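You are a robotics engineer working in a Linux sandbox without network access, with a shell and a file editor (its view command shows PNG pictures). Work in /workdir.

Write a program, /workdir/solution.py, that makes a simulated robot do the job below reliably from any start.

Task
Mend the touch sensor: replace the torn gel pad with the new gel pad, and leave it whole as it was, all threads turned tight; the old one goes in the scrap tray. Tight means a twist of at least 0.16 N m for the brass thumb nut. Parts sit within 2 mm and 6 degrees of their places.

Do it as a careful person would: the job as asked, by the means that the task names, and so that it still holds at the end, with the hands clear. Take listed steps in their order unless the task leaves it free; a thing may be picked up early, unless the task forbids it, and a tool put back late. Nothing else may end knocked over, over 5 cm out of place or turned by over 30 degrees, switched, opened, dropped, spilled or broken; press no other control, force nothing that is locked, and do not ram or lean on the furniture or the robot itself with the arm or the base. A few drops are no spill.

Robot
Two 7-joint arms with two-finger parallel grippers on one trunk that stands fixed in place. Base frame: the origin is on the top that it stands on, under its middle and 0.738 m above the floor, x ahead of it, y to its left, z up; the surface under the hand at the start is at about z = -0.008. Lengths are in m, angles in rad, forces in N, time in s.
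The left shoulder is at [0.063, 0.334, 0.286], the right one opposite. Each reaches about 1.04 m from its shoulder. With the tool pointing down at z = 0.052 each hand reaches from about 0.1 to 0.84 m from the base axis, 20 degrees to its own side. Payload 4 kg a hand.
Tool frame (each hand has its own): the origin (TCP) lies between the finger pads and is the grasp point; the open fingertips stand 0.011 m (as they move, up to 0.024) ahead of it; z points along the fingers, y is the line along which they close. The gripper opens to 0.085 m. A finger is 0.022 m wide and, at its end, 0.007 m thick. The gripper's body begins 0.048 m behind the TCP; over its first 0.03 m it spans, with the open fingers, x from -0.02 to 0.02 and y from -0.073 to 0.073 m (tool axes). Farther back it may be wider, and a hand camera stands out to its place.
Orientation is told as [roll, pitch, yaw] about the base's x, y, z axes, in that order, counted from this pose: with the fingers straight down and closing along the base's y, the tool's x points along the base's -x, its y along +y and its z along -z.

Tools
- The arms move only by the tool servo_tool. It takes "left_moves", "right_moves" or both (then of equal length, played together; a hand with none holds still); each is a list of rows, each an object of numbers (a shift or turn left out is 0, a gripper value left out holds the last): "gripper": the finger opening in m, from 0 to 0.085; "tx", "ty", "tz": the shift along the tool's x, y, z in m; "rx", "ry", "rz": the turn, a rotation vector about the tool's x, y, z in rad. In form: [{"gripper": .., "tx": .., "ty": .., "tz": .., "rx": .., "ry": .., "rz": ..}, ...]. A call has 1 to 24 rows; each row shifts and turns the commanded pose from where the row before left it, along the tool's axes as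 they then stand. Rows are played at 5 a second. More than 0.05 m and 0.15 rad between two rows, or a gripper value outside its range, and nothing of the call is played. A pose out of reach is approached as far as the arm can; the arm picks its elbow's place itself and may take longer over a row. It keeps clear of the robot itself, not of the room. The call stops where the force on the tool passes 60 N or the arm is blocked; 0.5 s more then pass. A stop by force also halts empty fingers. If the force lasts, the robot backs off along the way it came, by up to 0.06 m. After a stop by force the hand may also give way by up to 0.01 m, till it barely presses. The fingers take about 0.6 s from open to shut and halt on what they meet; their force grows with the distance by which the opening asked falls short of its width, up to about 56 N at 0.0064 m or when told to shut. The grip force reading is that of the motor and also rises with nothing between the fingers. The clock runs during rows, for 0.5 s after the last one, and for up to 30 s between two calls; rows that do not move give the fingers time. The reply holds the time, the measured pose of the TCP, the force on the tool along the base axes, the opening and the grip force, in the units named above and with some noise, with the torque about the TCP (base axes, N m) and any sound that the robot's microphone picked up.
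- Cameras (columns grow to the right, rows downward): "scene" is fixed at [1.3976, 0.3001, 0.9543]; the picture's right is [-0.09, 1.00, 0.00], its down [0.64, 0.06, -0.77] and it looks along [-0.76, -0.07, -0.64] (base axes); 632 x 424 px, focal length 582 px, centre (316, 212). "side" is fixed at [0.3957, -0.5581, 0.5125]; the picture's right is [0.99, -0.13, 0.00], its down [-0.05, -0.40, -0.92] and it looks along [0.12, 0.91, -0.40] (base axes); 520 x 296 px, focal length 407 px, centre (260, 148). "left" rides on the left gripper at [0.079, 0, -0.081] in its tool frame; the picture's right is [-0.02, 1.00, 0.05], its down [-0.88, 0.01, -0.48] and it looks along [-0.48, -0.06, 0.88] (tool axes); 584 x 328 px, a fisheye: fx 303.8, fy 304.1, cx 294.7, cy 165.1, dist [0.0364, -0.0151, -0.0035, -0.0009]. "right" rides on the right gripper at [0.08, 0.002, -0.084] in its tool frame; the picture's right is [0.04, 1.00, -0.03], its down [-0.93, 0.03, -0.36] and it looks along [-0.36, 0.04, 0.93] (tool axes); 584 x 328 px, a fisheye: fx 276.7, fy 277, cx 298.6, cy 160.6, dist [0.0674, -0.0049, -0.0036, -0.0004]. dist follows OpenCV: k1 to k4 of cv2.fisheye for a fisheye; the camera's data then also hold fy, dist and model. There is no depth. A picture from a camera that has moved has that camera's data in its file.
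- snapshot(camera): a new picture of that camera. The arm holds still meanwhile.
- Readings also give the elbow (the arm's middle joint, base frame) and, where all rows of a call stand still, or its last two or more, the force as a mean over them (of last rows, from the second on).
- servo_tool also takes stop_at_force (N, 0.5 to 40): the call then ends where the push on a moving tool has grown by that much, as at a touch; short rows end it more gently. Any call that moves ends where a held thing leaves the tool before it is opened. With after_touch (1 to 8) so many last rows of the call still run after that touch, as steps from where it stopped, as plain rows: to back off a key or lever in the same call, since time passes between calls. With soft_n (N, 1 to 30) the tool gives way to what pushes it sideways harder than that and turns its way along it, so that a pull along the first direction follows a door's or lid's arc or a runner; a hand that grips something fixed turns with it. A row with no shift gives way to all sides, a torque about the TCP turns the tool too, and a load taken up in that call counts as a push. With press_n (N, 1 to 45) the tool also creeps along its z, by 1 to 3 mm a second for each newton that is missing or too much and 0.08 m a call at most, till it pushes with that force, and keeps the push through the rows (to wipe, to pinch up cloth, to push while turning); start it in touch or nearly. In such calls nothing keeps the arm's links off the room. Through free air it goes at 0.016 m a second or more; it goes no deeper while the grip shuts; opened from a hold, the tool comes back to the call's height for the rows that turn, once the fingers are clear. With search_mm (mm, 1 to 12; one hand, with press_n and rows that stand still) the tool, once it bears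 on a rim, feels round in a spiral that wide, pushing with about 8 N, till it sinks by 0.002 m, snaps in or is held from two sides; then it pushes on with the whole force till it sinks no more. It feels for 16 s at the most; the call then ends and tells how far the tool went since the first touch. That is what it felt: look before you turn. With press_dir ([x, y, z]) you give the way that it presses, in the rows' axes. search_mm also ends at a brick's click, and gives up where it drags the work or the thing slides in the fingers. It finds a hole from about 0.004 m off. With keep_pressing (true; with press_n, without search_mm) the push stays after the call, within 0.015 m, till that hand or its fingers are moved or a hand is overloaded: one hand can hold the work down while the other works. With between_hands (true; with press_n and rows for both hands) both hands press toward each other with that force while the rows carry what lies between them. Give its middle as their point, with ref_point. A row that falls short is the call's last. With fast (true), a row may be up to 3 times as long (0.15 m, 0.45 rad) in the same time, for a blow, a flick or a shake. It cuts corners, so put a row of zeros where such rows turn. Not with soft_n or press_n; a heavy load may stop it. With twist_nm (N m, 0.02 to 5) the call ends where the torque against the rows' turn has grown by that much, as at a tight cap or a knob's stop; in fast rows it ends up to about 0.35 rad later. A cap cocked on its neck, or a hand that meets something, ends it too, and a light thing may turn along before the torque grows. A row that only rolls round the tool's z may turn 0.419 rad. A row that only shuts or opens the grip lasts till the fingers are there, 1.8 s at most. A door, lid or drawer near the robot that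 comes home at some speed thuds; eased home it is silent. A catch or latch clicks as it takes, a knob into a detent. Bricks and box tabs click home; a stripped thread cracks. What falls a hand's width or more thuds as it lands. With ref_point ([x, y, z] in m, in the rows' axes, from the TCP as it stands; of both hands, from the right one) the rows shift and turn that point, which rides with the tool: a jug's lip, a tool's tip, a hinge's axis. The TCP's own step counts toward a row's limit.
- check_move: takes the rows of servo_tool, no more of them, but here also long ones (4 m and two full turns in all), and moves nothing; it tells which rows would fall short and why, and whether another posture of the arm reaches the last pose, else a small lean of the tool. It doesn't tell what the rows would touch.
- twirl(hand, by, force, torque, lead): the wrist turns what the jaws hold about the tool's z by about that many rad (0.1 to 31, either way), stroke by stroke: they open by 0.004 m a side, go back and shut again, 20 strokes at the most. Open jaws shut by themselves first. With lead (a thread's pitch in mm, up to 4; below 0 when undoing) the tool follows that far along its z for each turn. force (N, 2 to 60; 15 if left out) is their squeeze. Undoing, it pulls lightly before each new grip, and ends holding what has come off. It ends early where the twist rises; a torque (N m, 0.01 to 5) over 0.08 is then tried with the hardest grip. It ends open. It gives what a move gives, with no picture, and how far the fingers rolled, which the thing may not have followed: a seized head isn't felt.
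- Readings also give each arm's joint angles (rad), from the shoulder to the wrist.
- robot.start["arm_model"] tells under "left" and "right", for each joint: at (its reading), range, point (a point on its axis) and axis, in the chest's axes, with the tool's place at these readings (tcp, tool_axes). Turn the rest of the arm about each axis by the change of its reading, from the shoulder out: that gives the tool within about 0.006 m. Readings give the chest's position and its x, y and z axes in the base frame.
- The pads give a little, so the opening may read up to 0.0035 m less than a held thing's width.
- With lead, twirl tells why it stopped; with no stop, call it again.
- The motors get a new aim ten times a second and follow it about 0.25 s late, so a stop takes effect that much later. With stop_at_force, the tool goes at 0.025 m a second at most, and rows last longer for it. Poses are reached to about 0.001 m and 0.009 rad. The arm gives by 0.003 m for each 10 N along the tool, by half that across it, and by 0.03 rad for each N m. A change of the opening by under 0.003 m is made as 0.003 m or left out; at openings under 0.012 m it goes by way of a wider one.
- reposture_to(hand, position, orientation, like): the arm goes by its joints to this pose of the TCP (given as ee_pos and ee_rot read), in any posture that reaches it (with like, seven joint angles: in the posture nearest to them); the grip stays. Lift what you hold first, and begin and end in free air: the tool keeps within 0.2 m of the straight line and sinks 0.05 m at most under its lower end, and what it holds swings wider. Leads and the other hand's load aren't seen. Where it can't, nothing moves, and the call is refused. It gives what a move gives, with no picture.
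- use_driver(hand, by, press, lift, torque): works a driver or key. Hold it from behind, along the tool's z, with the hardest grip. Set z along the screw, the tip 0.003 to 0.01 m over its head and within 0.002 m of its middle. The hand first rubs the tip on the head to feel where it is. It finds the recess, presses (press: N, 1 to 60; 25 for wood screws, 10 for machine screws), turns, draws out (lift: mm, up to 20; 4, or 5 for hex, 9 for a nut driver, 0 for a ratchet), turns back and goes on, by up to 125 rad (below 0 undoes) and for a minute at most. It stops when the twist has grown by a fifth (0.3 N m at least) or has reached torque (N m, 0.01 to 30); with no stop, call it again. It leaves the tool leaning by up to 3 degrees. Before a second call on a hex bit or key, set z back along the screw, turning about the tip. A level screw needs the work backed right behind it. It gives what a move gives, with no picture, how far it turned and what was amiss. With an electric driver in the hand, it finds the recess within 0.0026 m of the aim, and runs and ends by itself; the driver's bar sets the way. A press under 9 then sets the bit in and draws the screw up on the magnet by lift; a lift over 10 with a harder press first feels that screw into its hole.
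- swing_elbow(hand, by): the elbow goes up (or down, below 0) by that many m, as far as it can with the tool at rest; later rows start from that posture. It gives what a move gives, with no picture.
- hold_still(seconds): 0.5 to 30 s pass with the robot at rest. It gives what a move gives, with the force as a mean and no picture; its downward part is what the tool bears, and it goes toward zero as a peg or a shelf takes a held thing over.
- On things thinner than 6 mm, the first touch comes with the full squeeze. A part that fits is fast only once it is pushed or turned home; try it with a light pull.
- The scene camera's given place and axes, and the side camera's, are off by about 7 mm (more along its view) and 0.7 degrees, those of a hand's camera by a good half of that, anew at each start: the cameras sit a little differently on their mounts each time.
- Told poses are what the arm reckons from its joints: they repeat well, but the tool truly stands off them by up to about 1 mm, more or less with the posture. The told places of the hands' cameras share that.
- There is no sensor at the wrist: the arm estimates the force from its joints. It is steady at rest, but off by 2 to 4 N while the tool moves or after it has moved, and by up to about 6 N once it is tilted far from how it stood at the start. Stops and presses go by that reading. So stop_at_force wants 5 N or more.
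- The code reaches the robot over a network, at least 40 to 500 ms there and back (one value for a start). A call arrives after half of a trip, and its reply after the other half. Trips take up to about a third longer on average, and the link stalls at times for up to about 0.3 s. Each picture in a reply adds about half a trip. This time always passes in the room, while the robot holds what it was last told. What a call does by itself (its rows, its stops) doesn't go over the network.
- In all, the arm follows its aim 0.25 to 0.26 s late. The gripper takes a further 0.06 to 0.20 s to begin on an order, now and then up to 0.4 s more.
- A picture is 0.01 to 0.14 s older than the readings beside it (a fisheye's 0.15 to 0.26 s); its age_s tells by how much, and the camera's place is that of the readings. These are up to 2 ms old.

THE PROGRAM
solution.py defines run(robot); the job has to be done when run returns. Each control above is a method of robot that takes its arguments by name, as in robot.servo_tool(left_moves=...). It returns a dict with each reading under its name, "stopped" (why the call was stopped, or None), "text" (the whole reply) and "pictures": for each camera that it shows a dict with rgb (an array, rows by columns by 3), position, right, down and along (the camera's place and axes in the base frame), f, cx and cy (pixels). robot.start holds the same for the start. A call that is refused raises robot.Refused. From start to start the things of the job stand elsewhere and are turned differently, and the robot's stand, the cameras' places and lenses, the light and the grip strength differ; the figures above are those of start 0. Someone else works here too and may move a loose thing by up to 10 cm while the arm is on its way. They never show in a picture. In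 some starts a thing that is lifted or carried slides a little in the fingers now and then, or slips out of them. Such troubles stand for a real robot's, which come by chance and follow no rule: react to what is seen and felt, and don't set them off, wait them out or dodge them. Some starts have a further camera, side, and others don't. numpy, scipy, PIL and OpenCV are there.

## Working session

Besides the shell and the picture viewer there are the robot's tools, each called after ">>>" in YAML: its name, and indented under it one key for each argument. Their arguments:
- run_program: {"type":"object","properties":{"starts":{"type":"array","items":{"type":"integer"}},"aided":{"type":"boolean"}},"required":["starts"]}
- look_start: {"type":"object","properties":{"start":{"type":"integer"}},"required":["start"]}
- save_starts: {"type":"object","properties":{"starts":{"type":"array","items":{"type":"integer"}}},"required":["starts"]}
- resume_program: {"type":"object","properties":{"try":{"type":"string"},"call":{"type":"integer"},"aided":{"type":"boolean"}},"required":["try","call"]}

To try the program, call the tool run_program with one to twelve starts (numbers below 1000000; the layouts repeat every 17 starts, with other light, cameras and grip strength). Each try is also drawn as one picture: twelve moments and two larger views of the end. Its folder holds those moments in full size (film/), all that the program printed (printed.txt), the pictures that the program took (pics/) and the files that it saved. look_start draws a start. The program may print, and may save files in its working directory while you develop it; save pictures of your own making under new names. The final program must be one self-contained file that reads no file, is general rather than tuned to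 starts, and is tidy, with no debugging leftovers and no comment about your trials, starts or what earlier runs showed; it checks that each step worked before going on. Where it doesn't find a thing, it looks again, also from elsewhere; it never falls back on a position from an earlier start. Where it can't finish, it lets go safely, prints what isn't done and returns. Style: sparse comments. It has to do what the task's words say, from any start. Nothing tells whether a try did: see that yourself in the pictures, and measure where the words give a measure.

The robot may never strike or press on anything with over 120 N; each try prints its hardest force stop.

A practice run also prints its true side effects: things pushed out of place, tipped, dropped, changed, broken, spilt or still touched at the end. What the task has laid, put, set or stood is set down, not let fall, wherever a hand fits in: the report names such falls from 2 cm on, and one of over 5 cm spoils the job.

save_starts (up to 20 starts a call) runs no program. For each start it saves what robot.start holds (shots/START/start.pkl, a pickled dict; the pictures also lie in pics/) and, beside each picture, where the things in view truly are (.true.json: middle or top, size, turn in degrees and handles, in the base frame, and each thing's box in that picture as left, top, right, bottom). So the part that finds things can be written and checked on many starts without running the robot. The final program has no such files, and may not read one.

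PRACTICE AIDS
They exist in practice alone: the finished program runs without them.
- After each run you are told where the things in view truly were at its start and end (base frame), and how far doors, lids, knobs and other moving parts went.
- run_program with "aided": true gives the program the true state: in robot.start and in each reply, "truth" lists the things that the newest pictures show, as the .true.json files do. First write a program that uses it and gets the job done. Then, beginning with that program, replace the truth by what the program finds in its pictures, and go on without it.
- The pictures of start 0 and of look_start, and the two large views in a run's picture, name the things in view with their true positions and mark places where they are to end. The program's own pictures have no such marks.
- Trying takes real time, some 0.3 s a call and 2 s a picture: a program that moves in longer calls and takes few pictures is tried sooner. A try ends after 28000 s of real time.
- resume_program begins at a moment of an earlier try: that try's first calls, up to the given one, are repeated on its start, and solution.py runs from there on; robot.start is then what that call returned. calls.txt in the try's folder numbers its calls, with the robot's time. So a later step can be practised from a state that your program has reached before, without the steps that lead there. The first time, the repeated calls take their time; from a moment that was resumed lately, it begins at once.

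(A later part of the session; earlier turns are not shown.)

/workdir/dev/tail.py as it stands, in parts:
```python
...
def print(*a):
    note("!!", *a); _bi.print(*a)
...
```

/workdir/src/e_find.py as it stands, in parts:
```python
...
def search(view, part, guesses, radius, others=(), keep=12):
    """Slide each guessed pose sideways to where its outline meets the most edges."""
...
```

>>> run_program:
  starts: [0,1,2,3,4,5,6,7,8,9,10,11]
  aided: true

```text
start 0: the program ran to its end; ended at 1379 s after 353 calls; force stops 0; side effects: none; picture: runs/012_start0/film.png
truly, at the start (base frame, m): new gel pad middle [0.598, 0.289, 0.004], turned -59.0 degrees; dust hood middle [0.498, 0.207, 0.074], turned 40.0 degrees; scrap tray top [0.275, 0.183, -0.004], turned 34.0 degrees; leaflet middle [0.444, 0.464, 0.121], turned 38.0 degrees; scrap tray middle [0.275, 0.183, 0.007], turned 34.0 degrees
truly, at the end (base frame, m): new gel pad middle [0.498, 0.207, 0.057], turned 40.0 degrees; dust hood middle [0.498, 0.207, 0.074], turned 40.0 degrees; torn gel pad middle [0.273, 0.185, 0.008], turned -26.0 degrees; scrap tray top [0.275, 0.183, -0.004], turned 34.0 degrees; leaflet middle [0.444, 0.464, 0.121], turned 38.0 degrees; scrap tray middle [0.275, 0.183, 0.007], turned 34.0 degrees
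The sensor is mended, and the torn pad is in the scrap tray.
wall 1673

start 1: the program ran to its end; ended at 712 s after 282 calls; force stops 0; side effects: ts pad torn on the floor; ts pad torn was dropped, not set down; picture: runs/012_start1/film.png
truly, at the start (base frame, m): new gel pad middle [0.652, 0.484, 0.007], turned 101.0 degrees; dust hood middle [0.554, 0.3, 0.078], turned 48.0 degrees; scrap tray top [0.421, 0.086, -0.002], turned 47.0 degrees; leaflet middle [0.385, 0.497, 0.132], turned 57.0 degrees; scrap tray middle [0.421, 0.086, 0.008], turned 47.0 degrees
truly, at the end (base frame, m): new gel pad middle [0.652, 0.484, 0.007], turned 101.0 degrees; light ring middle [0.556, 0.465, -0.001], turned 48.0 degrees; clamp plate middle [0.644, 0.222, -0.001], turned 50.0 degrees; brass thumb nut middle [0.644, 0.405, 0.002], turned -129.0 degrees; brass thumb nut middle [0.539, 0.15, 0.002], turned -16.0 degrees; dust hood middle [0.241, 0.044, 0.029], turned -42.0 degrees; torn gel pad middle [0.906, -0.08, -0.723], turned 33.0 degrees; scrap tray top [0.421, 0.086, -0.002], turned 47.0 degrees; scrap tray middle [0.421, 0.086, 0.008], turned 47.0 degrees; leaflet middle [0.384, 0.498, 0.132], turned 57.0 degrees
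torn gel pad: stopped in row 5 (left hand): the held thing left the tool; the commanded pose is now the measured one
Stopped: the torn gel pad was not found.
Not done: scrap the torn gel pad, fit the new gel pad, fit the light ring, fit the clamp plate, fit the second thumb nut, fit the first thumb nut, fit the dust hood.
wall 863

start 2: the program ran to its end; ended at 1235 s after 336 calls; force stops 0; side effects: none; picture: runs/012_start2/film.png
truly, at the start (base frame, m): new gel pad middle [0.054, 0.07, 0.01], turned -155.0 degrees; dust hood middle [0.162, -0.005, 0.079], turned 130.0 degrees; scrap tray top [0.271, -0.175, 0.001], turned 157.0 degrees; scrap tray middle [0.271, -0.175, 0.011], turned 157.0 degrees
truly, at the end (base frame, m): dust hood middle [0.162, -0.005, 0.079], turned 130.0 degrees; torn gel pad middle [0.271, -0.177, 0.014], turned 127.0 degrees; scrap tray top [0.271, -0.175, 0.001], turned 157.0 degrees; scrap tray middle [0.271, -0.175, 0.011], turned 157.0 degrees; leaflet middle [-0.126, -0.12, 0.128], turned 126.0 degrees
The sensor is mended, and the torn pad is in the scrap tray.
wall 1505

start 3: the program ran to its end; ended at 1149 s after 341 calls; force stops 0; side effects: none; picture: runs/012_start3/film.png
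truly, at the start (base frame, m): new gel pad middle [0.745, 0.341, 0.003], turned 66.0 degrees; dust hood middle [0.59, 0.299, 0.068], turned 41.0 degrees; scrap tray top [0.405, 0.148, -0.004], turned 48.0 degrees; leaflet middle [0.419, 0.45, 0.131], turned 41.0 degrees; scrap tray middle [0.405, 0.148, 0.007], turned 48.0 degrees
truly, at the end (base frame, m): new gel pad middle [0.59, 0.299, 0.053], turned 41.0 degrees; dust hood middle [0.59, 0.299, 0.068], turned 41.0 degrees; torn gel pad middle [0.406, 0.148, 0.008], turned -42.0 degrees; scrap tray top [0.405, 0.148, -0.004], turned 48.0 degrees; leaflet middle [0.419, 0.45, 0.131], turned 41.0 degrees; scrap tray middle [0.405, 0.148, 0.007], turned 48.0 degrees
The sensor is mended, and the torn pad is in the scrap tray.
wall 1377

start 4: the program ran to its end; ended at 1390 s after 370 calls; force stops 0; side effects: none; picture: runs/012_start4/film.png
truly, at the start (base frame, m): new gel pad middle [0.601, 0.404, 0.004], turned 54.0 degrees; dust hood middle [0.486, 0.305, 0.068], turned 46.0 degrees; scrap tray top [0.331, 0.193, -0.004], turned 11.0 degrees; leaflet middle [0.362, 0.569, 0.131], turned 41.0 degrees; scrap tray middle [0.331, 0.193, 0.007], turned 11.0 degrees
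truly, at the end (base frame, m): new gel pad middle [0.486, 0.306, 0.053], turned 46.0 degrees; dust hood middle [0.486, 0.305, 0.068], turned -134.0 degrees; torn gel pad middle [0.331, 0.192, 0.008], turned -19.0 degrees; scrap tray top [0.331, 0.193, -0.004], turned 11.0 degrees; scrap tray middle [0.331, 0.193, 0.007], turned 11.0 degrees; leaflet middle [0.362, 0.569, 0.131], turned 41.0 degrees
dust hood: it is not seen where it should be
The sensor is mended, and the torn pad is in the scrap tray.
wall 1770

start 5: the program ran to its end; ended at 1437 s after 372 calls; force stops 0; side effects: none; picture: runs/012_start5/film.png
truly, at the start (base frame, m): new gel pad middle [0.549, 0.465, 0.006], turned 112.0 degrees; dust hood middle [0.447, 0.285, 0.076], turned 47.0 degrees; scrap tray top [0.368, 0.054, -0.002], turned 71.0 degrees; leaflet middle [0.304, 0.542, 0.135], turned 49.0 degrees; scrap tray middle [0.368, 0.054, 0.008], turned 71.0 degrees
truly, at the end (base frame, m): new gel pad middle [0.447, 0.284, 0.06], turned -133.0 degrees; dust hood middle [0.447, 0.285, 0.076], turned -133.0 degrees; torn gel pad middle [0.368, 0.055, 0.01], turned -49.0 degrees; scrap tray top [0.368, 0.054, -0.002], turned 71.0 degrees; leaflet middle [0.304, 0.542, 0.135], turned 49.0 degrees; scrap tray middle [0.368, 0.054, 0.008], turned 71.0 degrees
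dust hood: stopped in row 5 (left hand): the held thing left the tool; the commanded pose is now the measured one
The sensor is mended, and the torn pad is in the scrap tray.
wall 1749

start 6: the program ran to its end; ended at 1157 s after 330 calls; force stops 0; side effects: none; picture: runs/012_start6/film.png
truly, at the start (base frame, m): new gel pad middle [0.672, 0.23, 0.006], turned -131.0 degrees; dust hood middle [0.541, 0.237, 0.07], turned 41.0 degrees; scrap tray top [0.397, 0.063, -0.001], turned 49.0 degrees; leaflet middle [0.4, 0.517, 0.119], turned 56.0 degrees; scrap tray middle [0.397, 0.063, 0.009], turned 49.0 degrees
truly, at the end (base frame, m): new gel pad middle [0.542, 0.237, 0.055], turned -139.0 degrees; dust hood middle [0.541, 0.237, 0.07], turned 41.0 degrees; torn gel pad middle [0.398, 0.063, 0.01], turned -41.0 degrees; scrap tray top [0.397, 0.063, -0.001], turned 49.0 degrees; scrap tray middle [0.397, 0.063, 0.009], turned 49.0 degrees; leaflet middle [0.4, 0.517, 0.119], turned 56.0 degrees
The sensor is mended, and the torn pad is in the scrap tray.
wall 1452

start 7: the program ran to its end; ended at 1606 s after 411 calls; force stops 0; side effects: none; picture: runs/012_start7/film.png
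truly, at the start (base frame, m): new gel pad middle [0.622, 0.4, 0.01], turned 143.0 degrees; dust hood middle [0.52, 0.268, 0.083], turned 52.0 degrees; scrap tray top [0.458, 0.053, 0.001], turned 71.0 degrees; leaflet middle [0.387, 0.527, 0.137], turned 61.0 degrees; scrap tray middle [0.458, 0.053, 0.011], turned 71.0 degrees
truly, at the end (base frame, m): new gel pad middle [0.52, 0.268, 0.066], turned -128.0 degrees; dust hood middle [0.52, 0.268, 0.083], turned 51.0 degrees; torn gel pad middle [0.456, 0.055, 0.014], turned -49.0 degrees; scrap tray top [0.458, 0.053, 0.001], turned 71.0 degrees; scrap tray middle [0.458, 0.053, 0.011], turned 71.0 degrees; leaflet middle [0.387, 0.527, 0.137], turned 61.0 degrees
first thumb nut: it did not go on
first thumb nut: it did not go on
The sensor is mended, and the torn pad is in the scrap tray.
wall 1940

start 8: the program ran to its end; ended at 1295 s after 337 calls; force stops 0; side effects: none; picture: runs/012_start8/film.png
truly, at the start (base frame, m): new gel pad middle [0.727, 0.504, 0.007], turned -15.0 degrees; dust hood middle [0.547, 0.422, 0.074], turned 51.0 degrees; scrap tray top [0.492, 0.221, -0.001], turned 50.0 degrees; leaflet middle [0.264, 0.556, 0.139], turned 44.0 degrees; scrap tray middle [0.492, 0.221, 0.009], turned 50.0 degrees
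truly, at the end (base frame, m): new gel pad middle [0.547, 0.422, 0.058], turned 51.0 degrees; dust hood middle [0.547, 0.422, 0.074], turned 51.0 degrees; torn gel pad middle [0.493, 0.221, 0.011], turned -9.0 degrees; scrap tray top [0.492, 0.221, -0.001], turned 50.0 degrees; scrap tray middle [0.492, 0.221, 0.009], turned 50.0 degrees; leaflet middle [0.264, 0.556, 0.139], turned 44.0 degrees
The sensor is mended, and the torn pad is in the scrap tray.
wall 1582

start 9: the program ran to its end; ended at 785 s after 242 calls; force stops 0; side effects: none; picture: runs/012_start9/film.png
truly, at the start (base frame, m): new gel pad middle [0.776, 0.507, 0.002], turned -173.0 degrees; dust hood middle [0.651, 0.345, 0.067], turned 41.0 degrees; scrap tray top [0.501, 0.148, -0.006], turned 18.0 degrees; leaflet middle [0.432, 0.485, 0.126], turned 30.0 degrees; scrap tray middle [0.501, 0.148, 0.004], turned 18.0 degrees
truly, at the end (base frame, m): new gel pad middle [0.776, 0.507, 0.002], turned -173.0 degrees; light ring middle [0.651, 0.345, 0.048], turned 41.0 degrees; clamp plate middle [0.522, 0.205, 0.021], turned 29.0 degrees; brass thumb nut middle [0.616, 0.204, -0.002], turned -121.0 degrees; brass thumb nut middle [0.667, 0.224, -0.002], turned -139.0 degrees; dust hood middle [0.468, 0.336, 0.023], turned 10.0 degrees; torn gel pad middle [0.651, 0.345, 0.052], turned 41.0 degrees; scrap tray top [0.501, 0.148, -0.006], turned 18.0 degrees; scrap tray middle [0.501, 0.148, 0.004], turned 18.0 degrees; leaflet middle [0.422, 0.502, 0.126], turned 35.0 degrees
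first thumb nut: it is not seen where it should be
clamp plate: stopped in row 8 (left hand): the held thing left the tool; the commanded pose is now the measured one
Stopped: the clamp plate was not found.
Not done: take off the clamp plate, take off the light ring, scrap the torn gel pad, fit the new gel pad, fit the light ring, fit the clamp plate, fit the second thumb nut, fit the first thumb nut, fit the dust hood.
wall 987

start 10: the program ran to its end; ended at 1712 s after 353 calls; force stops 0; side effects: none; picture: runs/012_start10/film.png
truly, at the start (base frame, m): new gel pad middle [0.527, 0.596, 0.008], turned 78.0 degrees; dust hood middle [0.575, 0.415, 0.083], turned 52.0 degrees; scrap tray top [0.433, 0.23, -0.001], turned 55.0 degrees; leaflet middle [0.344, 0.618, 0.137], turned 61.0 degrees; scrap tray middle [0.433, 0.23, 0.009], turned 55.0 degrees
truly, at the end (base frame, m): new gel pad middle [0.575, 0.416, 0.065], turned 52.0 degrees; dust hood middle [0.575, 0.415, 0.083], turned 52.0 degrees; torn gel pad middle [0.436, 0.231, 0.012], turned -4.0 degrees; scrap tray top [0.433, 0.23, -0.001], turned 55.0 degrees; scrap tray middle [0.433, 0.23, 0.009], turned 55.0 degrees; leaflet middle [0.344, 0.618, 0.137], turned 61.0 degrees
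The sensor is mended, and the torn pad is in the scrap tray.
wall 1953

start 11: the program ran to its end; ended at 1178 s after 332 calls; force stops 0; side effects: none; picture: runs/012_start11/film.png
truly, at the start (base frame, m): new gel pad middle [0.274, -0.577, 0.01], turned 60.0 degrees; dust hood middle [0.336, -0.449, 0.076], turned -46.0 degrees; scrap tray top [0.196, -0.259, 0.002], turned -70.0 degrees; leaflet middle [0.546, -0.274, 0.124], turned -56.0 degrees; scrap tray middle [0.196, -0.259, 0.012], turned -70.0 degrees
truly, at the end (base frame, m): new gel pad middle [0.336, -0.449, 0.061], turned -46.0 degrees; dust hood middle [0.336, -0.449, 0.076], turned -46.0 degrees; torn gel pad middle [0.196, -0.26, 0.014], turned 20.0 degrees; scrap tray top [0.196, -0.259, 0.002], turned -70.0 degrees; leaflet middle [0.546, -0.274, 0.124], turned -56.0 degrees; scrap tray middle [0.196, -0.259, 0.012], turned -70.0 degrees
The sensor is mended, and the torn pad is in the scrap tray.
wall 1432
```

```bash
cd /workdir; sed -n '/bring new/,$p' runs/012_start0/log.txt | cut -c1-190
```

```text
[203  731.6] === bring new gel pad put_on_seat
[209  736.4] inspect new gel pad [1.   0.97 0.94] [ 0.597   0.2896 -0.0086] [ 0.1 -0.   0. ] 0.1000
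[212  742.2]    grip 0.0340 55.7000 0.0340 [-0.7 -0.4 -0.1] twist -0.9500 0.0000 [ 0.  0. 28.]
[217  749.2]    in hand [0.85 0.8  0.77] 1.2000 -0.8000
[219  757.0]    touch at -0.1000 [-0.   0.1]
[224  761.1] inspect new gel pad [1.   0.97 0.94] [0.4972 0.207  0.0449] [-0.  -0.1  0. ] -0.0000
[224  761.1] === bring light ring put_on_seat
[229  764.6] inspect light ring [0.88 0.85 0.82] [ 0.6621  0.192  -0.0086] [ 0. -0.  0.] 0.1000
[232  770.6]    grip 0.0524 55.8000 0.0520 [0.4 0.1 0.3] twist 0.9300 0.0000 [ 0.  0. 22.]
[236  774.6]    in hand [0.8  0.76 0.72] -0.2000 0.2000
[238  781.9]    touch at -0.4000 [0.5 0.1]
[243  786.0] inspect light ring [0.88 0.85 0.82] [0.4978 0.2066 0.0484] [-0.  -0.1  0. ] -0.1000
[243  786.0] === bring clamp plate put_on_seat
[249  792.1] inspect clamp plate [1.   0.97 0.94] [ 0.3018 -0.0028 -0.0086] [-0.  -0.1  0. ] -0.1000
[252  797.9]    grip 0.0524 56.0000 0.0520 [-0.2 -0.6  0.5] twist 0.0700 0.0000 [ 0.  0. 22.]
[257  804.7]    in hand [0.97 0.93 0.89] 0.1000 0.4000
[258  810.1]    touch at -0.5000 [0.3 0.1]
[263  814.4] inspect clamp plate [0.99 0.96 0.93] [0.4978 0.2071 0.0574] [ 0.3 -0.   0. ] 0.2000
[263  814.4] === bring second thumb nut put_on_seat
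[269  819.6] inspect second thumb nut [1.   0.97 0.94] [ 0.5726  0.1316 -0.0086] [-0.3  0.   0. ] -0.0000
[272  825.2]    grip 0.0221 53.2000 0.0220 [ 0.2 -0.3 -0.5] twist 0.0200 0.0000 [ 0.  0. 26.]
[276  828.8]    in hand [0.98 0.94 0.9 ] -0.3000 0.6000
[277  831.9]    touch at 2.0000 [-0.2  0.7]
[278  833.4]    touch at 2.0000 [-0.2  0.7]
[279  850.6]    press 12 {'search_mm': 3} [0.5271 0.2333 0.0985]  [': [-0.0008, 0.0003, -0.0004]\nchest position: [0.0, -0.0001, 0.2857]\nchest axes: [[1.0, 0.0, 0.0], [0.0, 1.0, 0.0], [0.0,
[280  871.5]    twirl {'by': 5.0, 'lead': 1.0, 'torque': 0.26, 'force': 30} [0.5282 0.2336 0.0975] 0.0326  : 4.992 | 
[282  931.3]    twirl {'by': 12.5, 'lead': 1.0, 'torque': 0.26, 'force': 30} [0.5284 0.2336 0.0962] 0.0326  : 12.497
[284  990.6]    twirl {'by': 12.5, 'lead': 1.0, 'torque': 0.26, 'force': 30} [0.5278 0.233  0.0962] 0.0326  : 12.497
[286 1050.7]    twirl {'by': 12.5, 'lead': 1.0, 'torque': 0.26, 'force': 30} [0.5279 0.2328 0.0959] 0.0326  : 12.497
[288 1066.2]    twirl {'by': 12.5, 'lead': 1.0, 'torque': 0.26, 'force': 30} [0.5284 0.2327 0.0965] 0.0333 the twist at the wrist rose to the torque asked for : 1.169 | 
[296 1078.6] inspect second thumb nut [0.96 0.93 0.9 ] [0.5279 0.2326 0.0651] [ 0.   0.  -0.4] 0.0000
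[296 1078.6] === bring first thumb nut put_on_seat
[301 1082.1] inspect first thumb nut [1.   0.97 0.94] [ 0.5125  0.087  -0.0086] [0.3 0.1 0. ] -0.0000
[304 1088.0]    grip 0.0211 51.0000 0.0220 [-0.1 -0.4  0.3] twist 0.1500 0.0000 [ 0.  0. 26.]
[308 1091.6]    in hand [0.91 0.87 0.83] 0.5000 -0.3000
[309 1095.0]    touch at 2.1000 [-0.5  0.1]
[310 1096.4]    touch at 2.1000 [-0.5  0.1]
[311 1113.6]    press 12 {'search_mm': 3} [0.4662 0.1812 0.0977]  [': [0.0, 0.0003, -0.0005]\nchest position: [0.0, -0.0001, 0.2857]\nchest axes: [[1.0, 0.0, 0.0002], [0.0, 1.0, 0.0001], [-0
[312 1134.1]    twirl {'by': 5.0, 'lead': 1.0, 'torque': 0.26, 'force': 30} [0.4666 0.1816 0.0964] 0.0320  : 4.992 | 
[314 1193.3]    twirl {'by': 12.5, 'lead': 1.0, 'torque': 0.26, 'force': 30} [0.4665 0.1804 0.0955] 0.0323  : 12.497
[316 1252.9]    twirl {'by': 12.5, 'lead': 1.0, 'torque': 0.26, 'force': 30} [0.4665 0.1817 0.0956] 0.0323  : 12.497
[318 1312.8]    twirl {'by': 12.5, 'lead': 1.0, 'torque': 0.26, 'force': 30} [0.4681 0.1809 0.095 ] 0.0323  : 12.497
[320 1327.6]    twirl {'by': 12.5, 'lead': 1.0, 'torque': 0.26, 'force': 30} [0.4665 0.181  0.097 ] 0.0323 the twist at the wrist rose to the torque asked for : 1.169 | 
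[328 1339.9] inspect first thumb nut [0.98 0.95 0.92] [0.4667 0.1809 0.0653] [ 0.   0.  -0.1] 0.0000
[328 1339.9] === bring dust hood put_on_seat
[333 1343.1] inspect dust hood [0.97 0.94 0.91] [ 0.4079  0.0729 -0.0086] [-0.2 -0.1  0. ] 0.0000
[336 1348.7]    grip 0.0160 54.8000 0.0160 [-0.5  0.2 -0.3] twist -0.2300 0.0000 [ 0.  0. 75.]
[341 1355.7]    in hand [0.92 0.88 0.84] -0.1000 -4.6000
[343 1364.6]    touch at -3.2000 [0.3 0.2]
[344 1366.8]    press 20 {} [0.4973 0.2063 0.1204]  []
[345 1369.0]    HEARD : snap
[345 1369.0]    press 34 {} [0.4968 0.2064 0.1194]  []
[346 1371.2]    press 3 {} [0.4967 0.2065 0.1194]  []
[351 1375.7] inspect dust hood [0.86 0.83 0.8 ] [0.4974 0.2066 0.0394] [-0.1 -0.4  0. ] -0.1000
[351 1375.7] !! The sensor is mended, and the torn pad is in the scrap tray.
```

View /workdir/runs/012_start0/film.png

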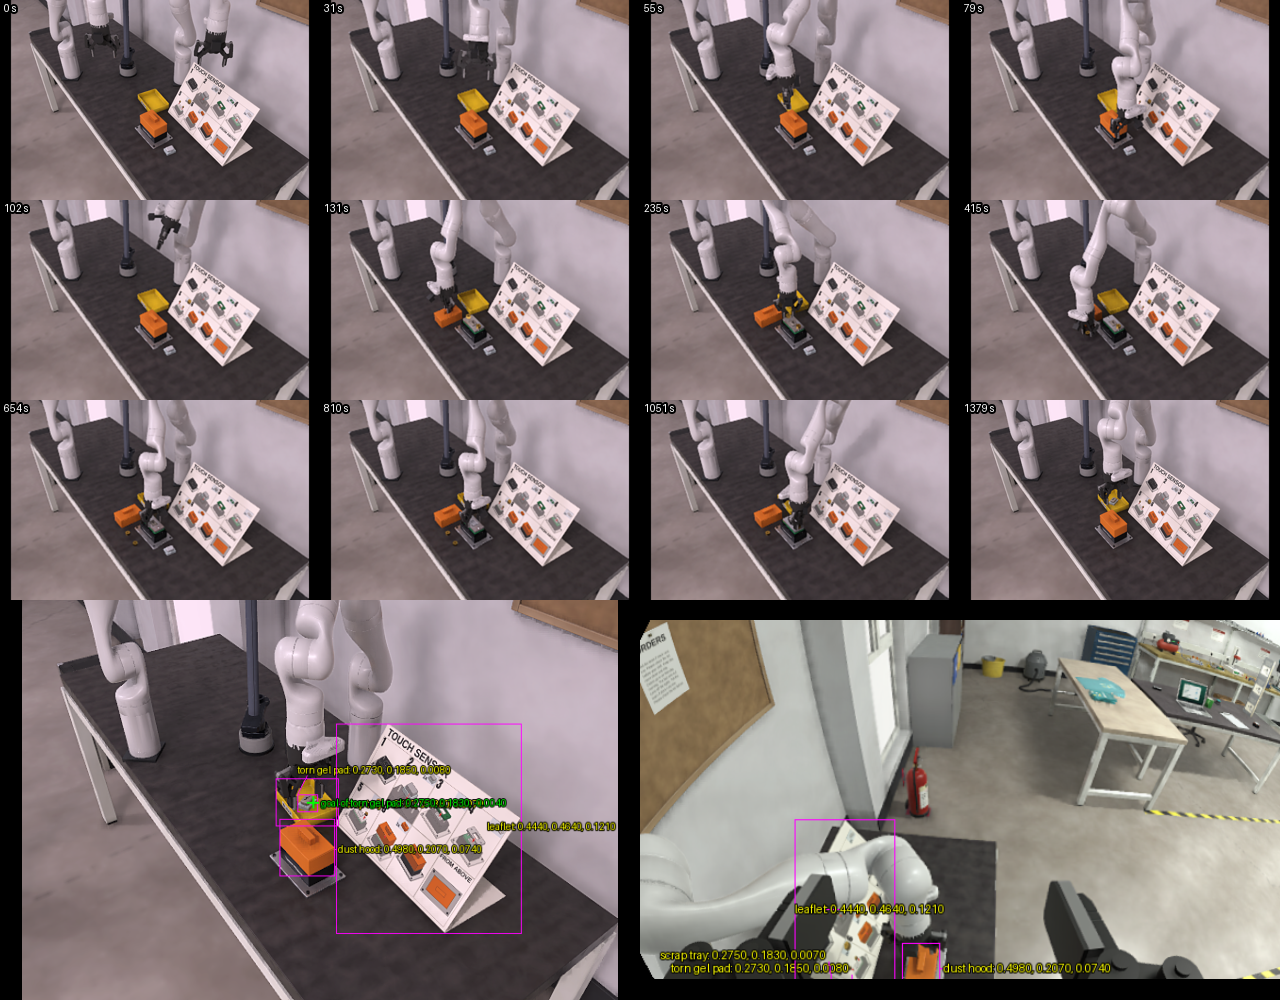

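```bash
cd /workdir/dev; cat > stats.py <<'EOF'
import sys,glob,re
pat=sys.argv[1]; want=sys.argv[2]
for d in sorted(glob.glob(f'/workdir/runs/{pat}_start*'),key=lambda s:int(s.split('start')[1])):
    cur=None; out={}
    for l in open(d+'/log.txt'):
        b=l[l.index(']')+1:].strip()
        if b.startswith('=== bring'): cur=b[10:]; out.setdefault(cur,[]); continue
        if cur is None: continue
        num=re.findall(r'-?\d+\.?\d*',b)
        if b.startswith('touch at'): out[cur].append('t%.1f'%float(num[0]))
        elif b.startswith('in hand'): out[cur].append('h(%s %.1f %.1f)'%(max(map(float,num[:3])),float(num[3]),float(num[4])))
        elif b.startswith('press'): out[cur].append('P'+num[0]+('!' if 'sank' in b else ''))
        elif b.startswith('twirl'): out[cur].append('w%.0f'%float(re.findall(r': (-?\d+\.?\d*)',b)[-1])+('T' if 'twist' in b else 'O' if 'come off' in b else ''))
        elif b.startswith('inspect'): out[cur].append('i(%s %s %s %s)'%(max(map(float,num[:3])),*num[6:9]))
        elif b.startswith('HEARD'): out[cur].append(b.split(':')[1].strip()[:5])
        elif b.startswith('pull'): out[cur].append('up%.0f'%float(num[0]))
        elif b.startswith('!!') and 'mended' not in b: out[cur].append('!!'+b.split(':')[-1][:22])
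    for k,v in out.items():
        if re.search(want,k): print(d.split('start')[1],k[:12],' '.join(v))
EOF
python3 stats.py 012 'nut'; python3 stats.py 012 'hood'
```

```text
0 first thumb  i(0.98 0. 0. 0.4) w-16 w-13 w-13 w-3O up30 t-2.1 i(1.0 -0.4 -0.2 0.)
0 second thumb i(0.88 0. 0. 0.2) w-16 w-12 w-9O up30 t-1.4 i(1.0 0.2 0.5 0.)
0 second thumb i(1.0 -0.3 0. 0.) h(0.98 -0.3 0.6) t2.0 t2.0 P12 w5 w12 w12 w12 w1T i(0.96 0. 0. -0.4)
0 first thumb  i(1.0 0.3 0.1 0.) h(0.91 0.5 -0.3) t2.1 t2.1 P12 w5 w12 w12 w12 w1T i(0.98 0. 0. -0.1)
1 first thumb  i(0.93 0. 0. 0.7) w-16 w-13O up30 t1.5 t1.5 i(1.0 -0.3 0.7 0.)
1 second thumb i(1.0 0. -0. 0.5) w-16 w-13O up30 t1.6 t1.6 i(1.0 -0.1 0.4 0.)
2 first thumb  i(1.0 0. 0. 0.3) w-16 w-13 w-6O up30 t0.3 i(1.0 -0.1 0. 0.)
2 second thumb i(1.0 0. 0. -0.1) w-16 w-13 w-9O up30 t0.0 i(1.0 0.1 0.1 0.)
2 second thumb i(1.0 -0.1 0. 0.) h(0.96 0.8 -0.3) t0.8 w5 w12 w12 w7T i(0.97 0. 0. 0.3)
2 first thumb  i(1.0 0.2 0.1 0.) h(0.97 -0.2 0.4) t0.5 w5 w12 w12 w7T i(1.0 0. 0. -0.3)
3 first thumb  i(0.92 0. 0. 1.5) w-16 w-9O up30 t1.1 t1.1 i(1.0 -0.8 0.7 0.)
3 second thumb i(0.95 0. 0. -0.) w-16 w-13 w-9O up30 t0.8 i(1.0 -0.5 1.1 0.)
3 second thumb i(1.0 0.4 -0.1 0.) h(0.99 0.8 -0.3) t0.3 w5 w12 w12 w4T i(0.97 0. 0. -0.4)
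3 first thumb  i(1.0 0.1 -0. 0.) h(0.96 0.4 -0.5) t2.8 t0.1 w5 w12 w12 w5T i(0.96 0. 0. 0.5)
4 first thumb  i(0.96 0. 0. 0.8) w-16 w-13 w-13O up31 t-0.4 i(1.0 -0. 0. 0.)
4 second thumb i(0.96 0. 0. 0.4) w-17 w-13 w-9O up30 t-0.6 i(1.0 -0.1 0.2 0.)
4 second thumb i(1.0 -0.2 -0.4 0.) h(0.99 -1.2 1.2) t1.5 w5 w12 w12 w12 w1T i(0.99 0. 0. 0.1)
4 first thumb  i(1.0 -0.1 0.2 0.) h(0.97 -0.3 0.5) t1.4 w5 w12 w12 w12 w1T i(0.98 0. 0. 0.)
5 first thumb  i(0.94 -0. 0. -0.4) w-13 w-13 w-13 w-9O up30 t-1.6 i(1.0 -0.1 0.5 0.)
5 second thumb i(0.78 0. 0. 0.8) w-17 w-13 w-6O up31 t-1.8 i(1.0 0.9 -0.1 0.)
5 second thumb i(1.0 -0.2 -0.1 0.) h(1.0 -1.3 2.8) t3.2 t1.0 w5 w12 w12 w12 w3T i(0.95 0. 0. -0.7)
5 first thumb  i(1.0 0. -0. 0.) h(0.95 -0.6 0.7) t1.9 t1.9 P12! w5 w12 w12 w12 w2T i(0.97 -0. 0. 0.1)
6 first thumb  i(0.95 0. 0. 0.9) w-16 w-9O up30 t1.6 t1.6 i(1.0 -0.2 0.8 0.)
6 second thumb i(0.96 0. 0. 0.2) w-16 w-13 w-6O up30 t-1.5 i(1.0 -0.1 0.2 0.)
6 second thumb i(1.0 0.1 0.4 0.) h(1.0 0.3 -0.2) t0.0 w5 w12 w12 w5T i(0.94 0. 0. 0.3)
6 first thumb  i(1.0 -0.3 -0. 0.) h(0.87 -1.7 2.4) t-0.6 w5 w12 w12 w5T i(0.88 0. 0. -0.5)
7 first thumb  i(0.97 0. -0. 0.5) w-16 w-13 w-13O up30 t-1.1 i(1.0 0. 0.1 0.)
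7 second thumb i(0.89 0. 0. 1.5) w-16 w-13 w-6O up30 t-1.8 i(1.0 -0.1 0.2 0.)
7 second thumb i(0.99 0.4 0.1 0.) h(0.77 -0.4 0.5) t2.0 t2.0 P12 w5 w12 w12 w12 w3T i(0.91 0. 0. -0.4)
7 first thumb  i(1.0 0.3 0. 0.) h(0.68 -0.1 0.2) t2.1 t2.1 P12 !! it did not go on up28 t-0.3 i(1.0 -0.2 0.2 0.) h(0.85 -0.1 0.4) t2.2 t2.2 P12 !! it did not go on up26 t-0.4 i(1.0 -0. 0.1 0.) h(0.78 -0.4 0.7) t2.1 t2.1 P12 w5 w12 w12 w12 w3T i(0.97 0. -0. -0.2)
8 first thumb  i(0.94 0. 0. -0.1) w-16 w-13 w-13 w-3O up30 t-1.7 i(1.0 -0.2 0.6 0.)
8 second thumb i(0.96 -0. 0. 0.4) w-16 w-13 w-9O up30 t-1.0 i(1.0 0. 0.1 0.)
8 second thumb i(1.0 -0.1 0.1 0.) h(0.96 1.3 -0.7) t0.5 w5 w12 w12 w12T i(0.93 -0. 0. -1.2)
8 first thumb  i(1.0 -0.1 -0.1 0.) h(0.78 2.3 -2.1) t1.2 w5 w12 w12 w12T i(0.95 0. 0. 0.4)
9 first thumb  i(0.92 0. 0. 1.1) w-16 w-13 w-13O up30 t-0.2 i(0.21 -1.2 0.6 0.) !! it is not seen where 
9 second thumb i(0.95 0. 0. -0.1) w-16 w-13 w-13 w-3O up30 t-0.8 i(1.0 -0.5 -0.4 0.)
10 first thumb  i(0.95 0. -0. -0.3) w-16 w-13 w-13 w-3O up30 t-1.1 i(1.0 -1.6 0.9 0.)
10 second thumb i(0.97 0. -0. 1.5) w-16 w-13 w-9 w-9 w-9 w-9 w-9 w-10O up30 t-1.6 i(1.0 0.4 -1.2 0.)
10 second thumb i(1.0 0.2 0.3 0.) h(0.95 0.8 -0.1) t0.6 w5 w12 w12 w8T i(0.93 0. -0. 0.2)
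10 first thumb  i(1.0 -0.2 -0.3 0.) h(0.92 0.7 -0.7) t0.6 w5 w12 w12 w8T i(0.93 0. -0. -0.4)
11 first thumb  i(0.99 0. 0. 0.2) w-16 w-9O up30 t1.0 t1.0 i(1.0 -0.2 0.1 0.)
11 second thumb i(0.97 0. 0. -0.) w-14 w-13 w-6O up29 t0.6 i(1.0 0. 0.2 0.)
11 second thumb i(1.0 0.1 -0.2 0.) h(0.92 1.1 -0.6) t-0.5 w5 w12 w12 w1T i(0.96 0. 0. 0.2)
11 first thumb  i(1.0 -0.2 -0.2 0.) h(0.99 0.3 0.2) t-0.4 w5 w12 w12 w1T i(0.99 0. 0. -0.3)
0 dust hood pu i(0.97 -0.3 0.2 0.) pop up30 t0.6 i(0.98 0.4 0.7 0.)
0 dust hood pu i(0.97 -0.2 -0.1 0.) h(0.92 -0.1 -4.6) t-3.2 P20 snap P34 P3 i(0.86 -0.1 -0.4 0.)
1 dust hood pu i(0.98 -0.1 0.3 0.) pop up29 t0.6 i(0.95 0.2 -0. 0.)
2 dust hood pu i(0.99 0.3 -0.1 0.) pop up29 t0.7 i(0.98 0.2 0.6 0.)
2 dust hood pu i(0.9 0.2 -0.1 0.) h(0.98 -0.4 1.8) t-8.9 P20 snap P34 P3 i(0.98 -0.3 -0.2 0.)
3 dust hood pu i(1.0 -0.1 -0.1 0.) pop up29 t0.6 i(0.99 -0. -0.2 0.)
3 dust hood pu i(0.99 -0.1 -0.1 0.) h(0.87 0.2 0.8) snap  t-9.2 P20 P34 P45 P3 i(1.0 -0.4 -0.5 0.)
4 dust hood pu i(0.97 -0.1 -0.4 0.) pop up30 t0.6 i(0.93 0.2 -0.4 0.)
4 dust hood pu i(0.12 0.8 0.2 0.) !! it is not seen where  i(0.93 0.2 0.2 0.) h(0.95 -0.3 1.4) t-7.9 snap P20 P3 i(0.98 -0.5 -0. 0.)
5 dust hood pu i(0.93 -0.1 -0.3 0.) pop up30 t0.7 i(0.99 -0.2 0.4 0.)
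5 dust hood pu i(0.95 0.2 0.1 0.) thud  !! the held thing left t i(0.98 0.1 0.3 0.) h(0.93 0.2 1.0) t-8.7 P20 snap P34 P3 i(0.96 0.5 -0.4 0.)
6 dust hood pu i(0.98 -0.1 0.2 0.) pop up31 t1.2 t1.1 i(0.91 -1.3 0.4 0.)
6 dust hood pu i(0.95 0.2 -0. 0.) h(0.84 0.3 1.1) t-8.1 P20 P34 snap P45 P3 i(0.93 0.1 0.4 0.)
7 dust hood pu i(0.9 -0.1 -0.2 0.) pop up29 t0.8 i(0.97 0. 0.2 0.)
7 dust hood pu i(0.96 0.1 -0.2 0.) h(0.93 0.3 0.4) t-9.0 P20 snap P34 P3 i(0.98 0.1 0.4 0.)
8 dust hood pu i(0.97 -0.1 0.6 0.) pop up30 t1.3 t1.3 i(0.98 -0.3 0.3 0.)
8 dust hood pu i(0.98 0. 0.1 0.) h(0.9 0.5 -5.3) snap  t-3.2 P20 P34 P45 P3 i(0.99 0.3 -0. 0.)
9 dust hood pu i(0.99 -0.3 0.3 0.) pop up60 t5.3 t5.2 i(0.97 0.1 -0.1 0.)
10 dust hood pu i(0.73 -0.1 -0.7 0.) pop up30 t0.8 i(0.97 0.1 -0.2 0.)
10 dust hood pu i(0.95 0.2 -0.4 0.) h(0.91 0.0 0.9) t-9.1 P20 snap P34 P3 i(0.96 -0.1 0.4 0.)
11 dust hood pu i(0.99 0.2 -0.2 0.) pop up30 t0.7 i(0.98 0. 0.1 0.)
11 dust hood pu i(0.98 0.3 -0.1 0.) h(0.95 -0.5 1.5) t-8.0 P20 snap P34 P3 i(0.99 -0.7 0.2 0.)
```

```bash
cd /workdir/dev; python3 stats.py 012 'new gel';python3 stats.py 012 'ring put_on'; python3 stats.py 012 'plate put_on'; sed -n '/bring torn/,$p' ../runs/012_start1/log.txt | cut -c1-150 | head -12;  sed -n '/bring clamp/,$p' ../runs/012_start9/log.txt | cut -c1-150 | head -24
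```

```text
0 new gel pad  i(1.0 0.1 -0. 0.) h(0.85 1.2 -0.8) t-0.1 i(1.0 -0. -0.1 0.)
2 new gel pad  i(1.0 -0.3 -0. 0.) h(0.97 0.4 -0.5) t-0.2 i(1.0 0.3 -0. 0.)
3 new gel pad  i(1.0 -0.6 0. 0.) h(0.89 -0.4 -0.5) t-0.1 i(1.0 0.2 -0.1 0.)
4 new gel pad  i(1.0 -0.5 -0.1 0.) h(0.87 -1.0 -1.4) t-0.3 i(1.0 0.6 -0.1 0.)
5 new gel pad  i(1.0 0.6 -0.1 0.) h(0.86 -0.3 -0.6) t2.7 t2.7 P12! i(0.98 -1.2 -0.1 0.)
6 new gel pad  i(1.0 -0.3 0.3 0.) h(0.95 -0.7 0.0) t-0.7 i(0.97 0.7 0. 0.)
7 new gel pad  i(1.0 0.1 -0.2 0.) h(0.93 0.3 -0.6) t-0.2 i(1.0 -0.4 -0.3 0.)
8 new gel pad  i(1.0 0.2 0.1 0.) h(0.96 0.9 -1.7) t1.2 i(1.0 -0.1 0.2 0.)
10 new gel pad  i(1.0 -0.5 -0.1 0.) h(0.87 0.1 -0.0) t2.4 t2.4 P12! i(0.99 1. -0. 0.)
11 new gel pad  i(1.0 -0.4 -0.1 0.) h(0.81 -0.7 -0.9) t2.7 t2.7 P12! i(1.0 -0. 0.1 0.)
0 light ring p i(0.88 0. -0. 0.) h(0.8 -0.2 0.2) t-0.4 i(0.88 -0. -0.1 0.)
2 light ring p i(0.9 -0.1 0.2 0.) h(0.79 -0.1 0.8) t-0.6 i(0.92 -0.1 0.3 0.)
3 light ring p i(0.96 -0.2 -0.2 0.) h(0.81 0.3 0.9) t-0.9 i(0.96 0.7 -0. 0.)
4 light ring p i(0.95 -0.2 -0.1 0.) h(0.67 0.7 1.5) t7.6 t7.6 P12! i(0.97 0.3 0. 0.)
5 light ring p i(0.92 -0. 0. 0.) h(0.79 -0.2 0.8) t-0.9 i(0.87 0.1 -0.2 0.)
6 light ring p i(0.95 0. 0. 0.) h(0.83 -0.1 0.4) t-0.8 i(0.95 -0.2 0.2 0.)
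7 light ring p i(0.91 -0. -0.2 0.) h(0.77 0.4 0.6) t-0.7 i(0.88 0.2 0.1 0.)
8 light ring p i(0.95 0.1 -0.1 0.) h(0.74 -0.4 0.7) t-1.1 i(0.94 0.1 0.1 0.)
10 light ring p i(0.91 0.3 -0.2 0.) h(0.66 1.0 2.2) t8.7 t8.7 P12! i(0.91 0.1 -0.2 0.)
11 light ring p i(0.95 0.1 -0.1 0.) h(0.75 -0.3 0.2) t-0.9 i(0.92 -0. -0.1 0.)
0 clamp plate  i(1.0 -0. -0.1 0.) h(0.97 0.1 0.4) t-0.5 i(0.99 0.3 -0. 0.)
2 clamp plate  i(0.99 -0.3 -0.1 0.) h(0.86 -0.6 0.7) t11.5 t11.5 P12! i(0.99 -0.2 0. 0.)
3 clamp plate  i(1.0 -0.2 0.2 0.) h(0.94 0.4 0.6) t-0.5 i(0.98 0.3 -0.1 0.)
4 clamp plate  i(1.0 0.3 -0.4 0.) h(0.85 0.3 -2.1) t13.4 t2.5 i(0.99 0. -0.3 0.)
5 clamp plate  i(1.0 0.1 -0. 0.) h(0.87 -0.5 0.3) t-0.6 i(0.99 -0.4 -0.1 0.)
6 clamp plate  i(0.99 0.1 0. 0.) h(0.81 0.4 0.9) t-0.9 i(0.97 0.4 0.1 0.)
7 clamp plate  i(1.0 -0.2 0.1 0.) h(0.86 0.4 0.4) t-0.8 i(0.99 0.1 0.3 0.)
8 clamp plate  i(0.99 -0.4 -0.2 0.) h(0.92 0.4 0.8) t-0.7 i(0.98 1. -0.2 0.)
10 clamp plate  i(1.0 0.1 -0.3 0.) h(0.71 0.9 0.7) t11.9 t11.8 P12! i(0.99 0.9 -0.3 0.)
11 clamp plate  i(1.0 -0. 0.1 0.) h(0.74 0.6 1.4) t-0.9 i(1.0 -0.4 -0.3 0.)
[174  565.6] === bring torn gel pad put_in_tray
[179  569.4] inspect torn gel pad [1.   0.97 0.94] [0.5542 0.3    0.0487] [-0.3 -0.1  0. ] -0.0000
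[182  575.1]    grip 0.0348 44.6000 0.0347 [-0.1 -0.1 -0.4] twist 0.9000 0.0000 [ 0.  0. 28.]
[183  579.0]    pull 29.1000 
[185  580.9] !! torn gel pad: stopped in row 5 (left hand): the held thing left the tool; the commanded pose is now the measured one
[186  582.6]    HEARD : thud, thud
[191  590.1]    confirm torn gel pad [0.5152 0.2863 0.0439] [48.5831  7.4832] 0.3400
[194  593.5]    sightings [((0.7), ([ 0.6184,  0.1998, -0.006 ])), ((0.7), ([ 0.6184,  0.1998, -0.006 ])), ((0.55), ([ 0.3494,  0.2861, -0.006 ])), ((
[198  599.1]    confirm torn gel pad [ 0.615   0.2017 -0.0241] [140.0807   4.0417] 0.7600
[201  601.2]    confirm torn gel pad [ 0.615   0.2019 -0.0242] [140.1007   4.2348] 0.7600
[206  609.0]    sightings [((0.68), ([ 0.6186,  0.1997, -0.006 ])), ((0.68), ([ 0.6186,  0.1997, -0.006 ])), ((0.65), ([ 0.6625,  0.2516, -0.006 ])), 
[210  616.4]    confirm torn gel pad [ 0.6598  0.2552 -0.0241] [139.9799   3.8096] 0.4300
[156  676.4] === bring clamp plate put_aside
[161  679.9] inspect clamp plate [0.98 0.95 0.92] [0.6513 0.3445 0.0527] [ 0.1 -0.1  0. ] 0.2000
[164  685.6]    grip 0.0492 58.4000 0.0489 [-0.  -0.1  0.3] twist 0.6900 0.0000 [ 0.  0. 23.]
[165  689.4]    pull 29.8000 
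[167  692.0] !! clamp plate: stopped in row 8 (left hand): the held thing left the tool; the commanded pose is now the measured one
[173  699.9]    confirm clamp plate [0.5107 0.2151 0.0136] [ 1.4626 22.213 ] 0.1700
[176  703.3]    sightings [((0.47), ([ 0.523 ,  0.2   , -0.0093])), ((0.41), ([ 0.522 ,  0.2021, -0.0093])), ((0.41), ([ 0.5221,  0.2021, -0.0093])), 
[180  709.0]    sightings [((0.46), ([ 0.5282,  0.2077, -0.0093])), ((0.45), ([ 0.3203,  0.3336, -0.0093])), ((0.43), ([ 0.5217,  0.2039, -0.0093])), 
[185  717.8]    sightings [((0.67), ([ 0.5246,  0.2031, -0.0093])), ((0.67), ([ 0.5227,  0.2023, -0.0093])), ((0.67), ([ 0.5229,  0.2023, -0.0093])), 
[189  722.7]    confirm clamp plate [0.5275 0.1977 0.0139] [22.0252 31.1795] 0.4600
[192  724.5]    confirm clamp plate [0.5272 0.1997 0.0039] [32.9246 27.5011] 0.1900
[196  728.7]    sightings [((0.75), ([ 0.5235,  0.2027, -0.0093])), ((0.75), ([ 0.5235,  0.2027, -0.0093])), ((0.73), ([ 0.524 ,  0.2028, -0.0093])), 
[200  735.6]    confirm clamp plate [0.6493 0.5418 0.0025] [92.3956 17.7474] 0.1000
[204  741.2]    sightings [((0.83), ([ 0.5101,  0.2041, -0.0093])), ((0.83), ([ 0.5101,  0.2041, -0.0093])), ((0.83), ([ 0.5101,  0.2041, -0.0093])), 
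[208  747.6]    confirm clamp plate [ 0.6363  0.5239 -0.0021] [120.4913  23.7532] 0.2600
[211  749.3]    confirm clamp plate [ 0.6351  0.5254 -0.0046] [120.1071  22.1177] 0.2700
[215  753.0]    sightings []
[219  758.2]    sightings [((0.49), ([ 0.3316,  0.3483, -0.0093])), ((0.48), ([ 0.3278,  0.3455, -0.0093]))]
[222  761.3]    sightings [((0.7), ([ 0.5359,  0.2194, -0.0093])), ((0.69), ([ 0.5362,  0.2194, -0.0093])), ((0.68), ([ 0.5364,  0.2196, -0.0093])), (
[226  767.5]    confirm clamp plate [ 0.5319  0.2256 -0.0235] [19.2447 32.0153] 0.1800
[229  769.3]    confirm clamp plate [ 0.5311  0.2273 -0.0244] [23.1842 38.3456] 0.1500
[233  774.6]    sightings [((0.72), ([ 0.5131,  0.2173, -0.0093])), ((0.72), ([ 0.5129,  0.2174, -0.0093])), ((0.68), ([ 0.5146,  0.2156, -0.0093])), 
[237  780.5]    confirm clamp plate [ 0.5193  0.2134 -0.0034] [28.1124 20.4619] 0.4300
[240  782.3]    confirm clamp plate [0.5163 0.2092 0.0042] [38.8923 25.8962] 0.4400
```

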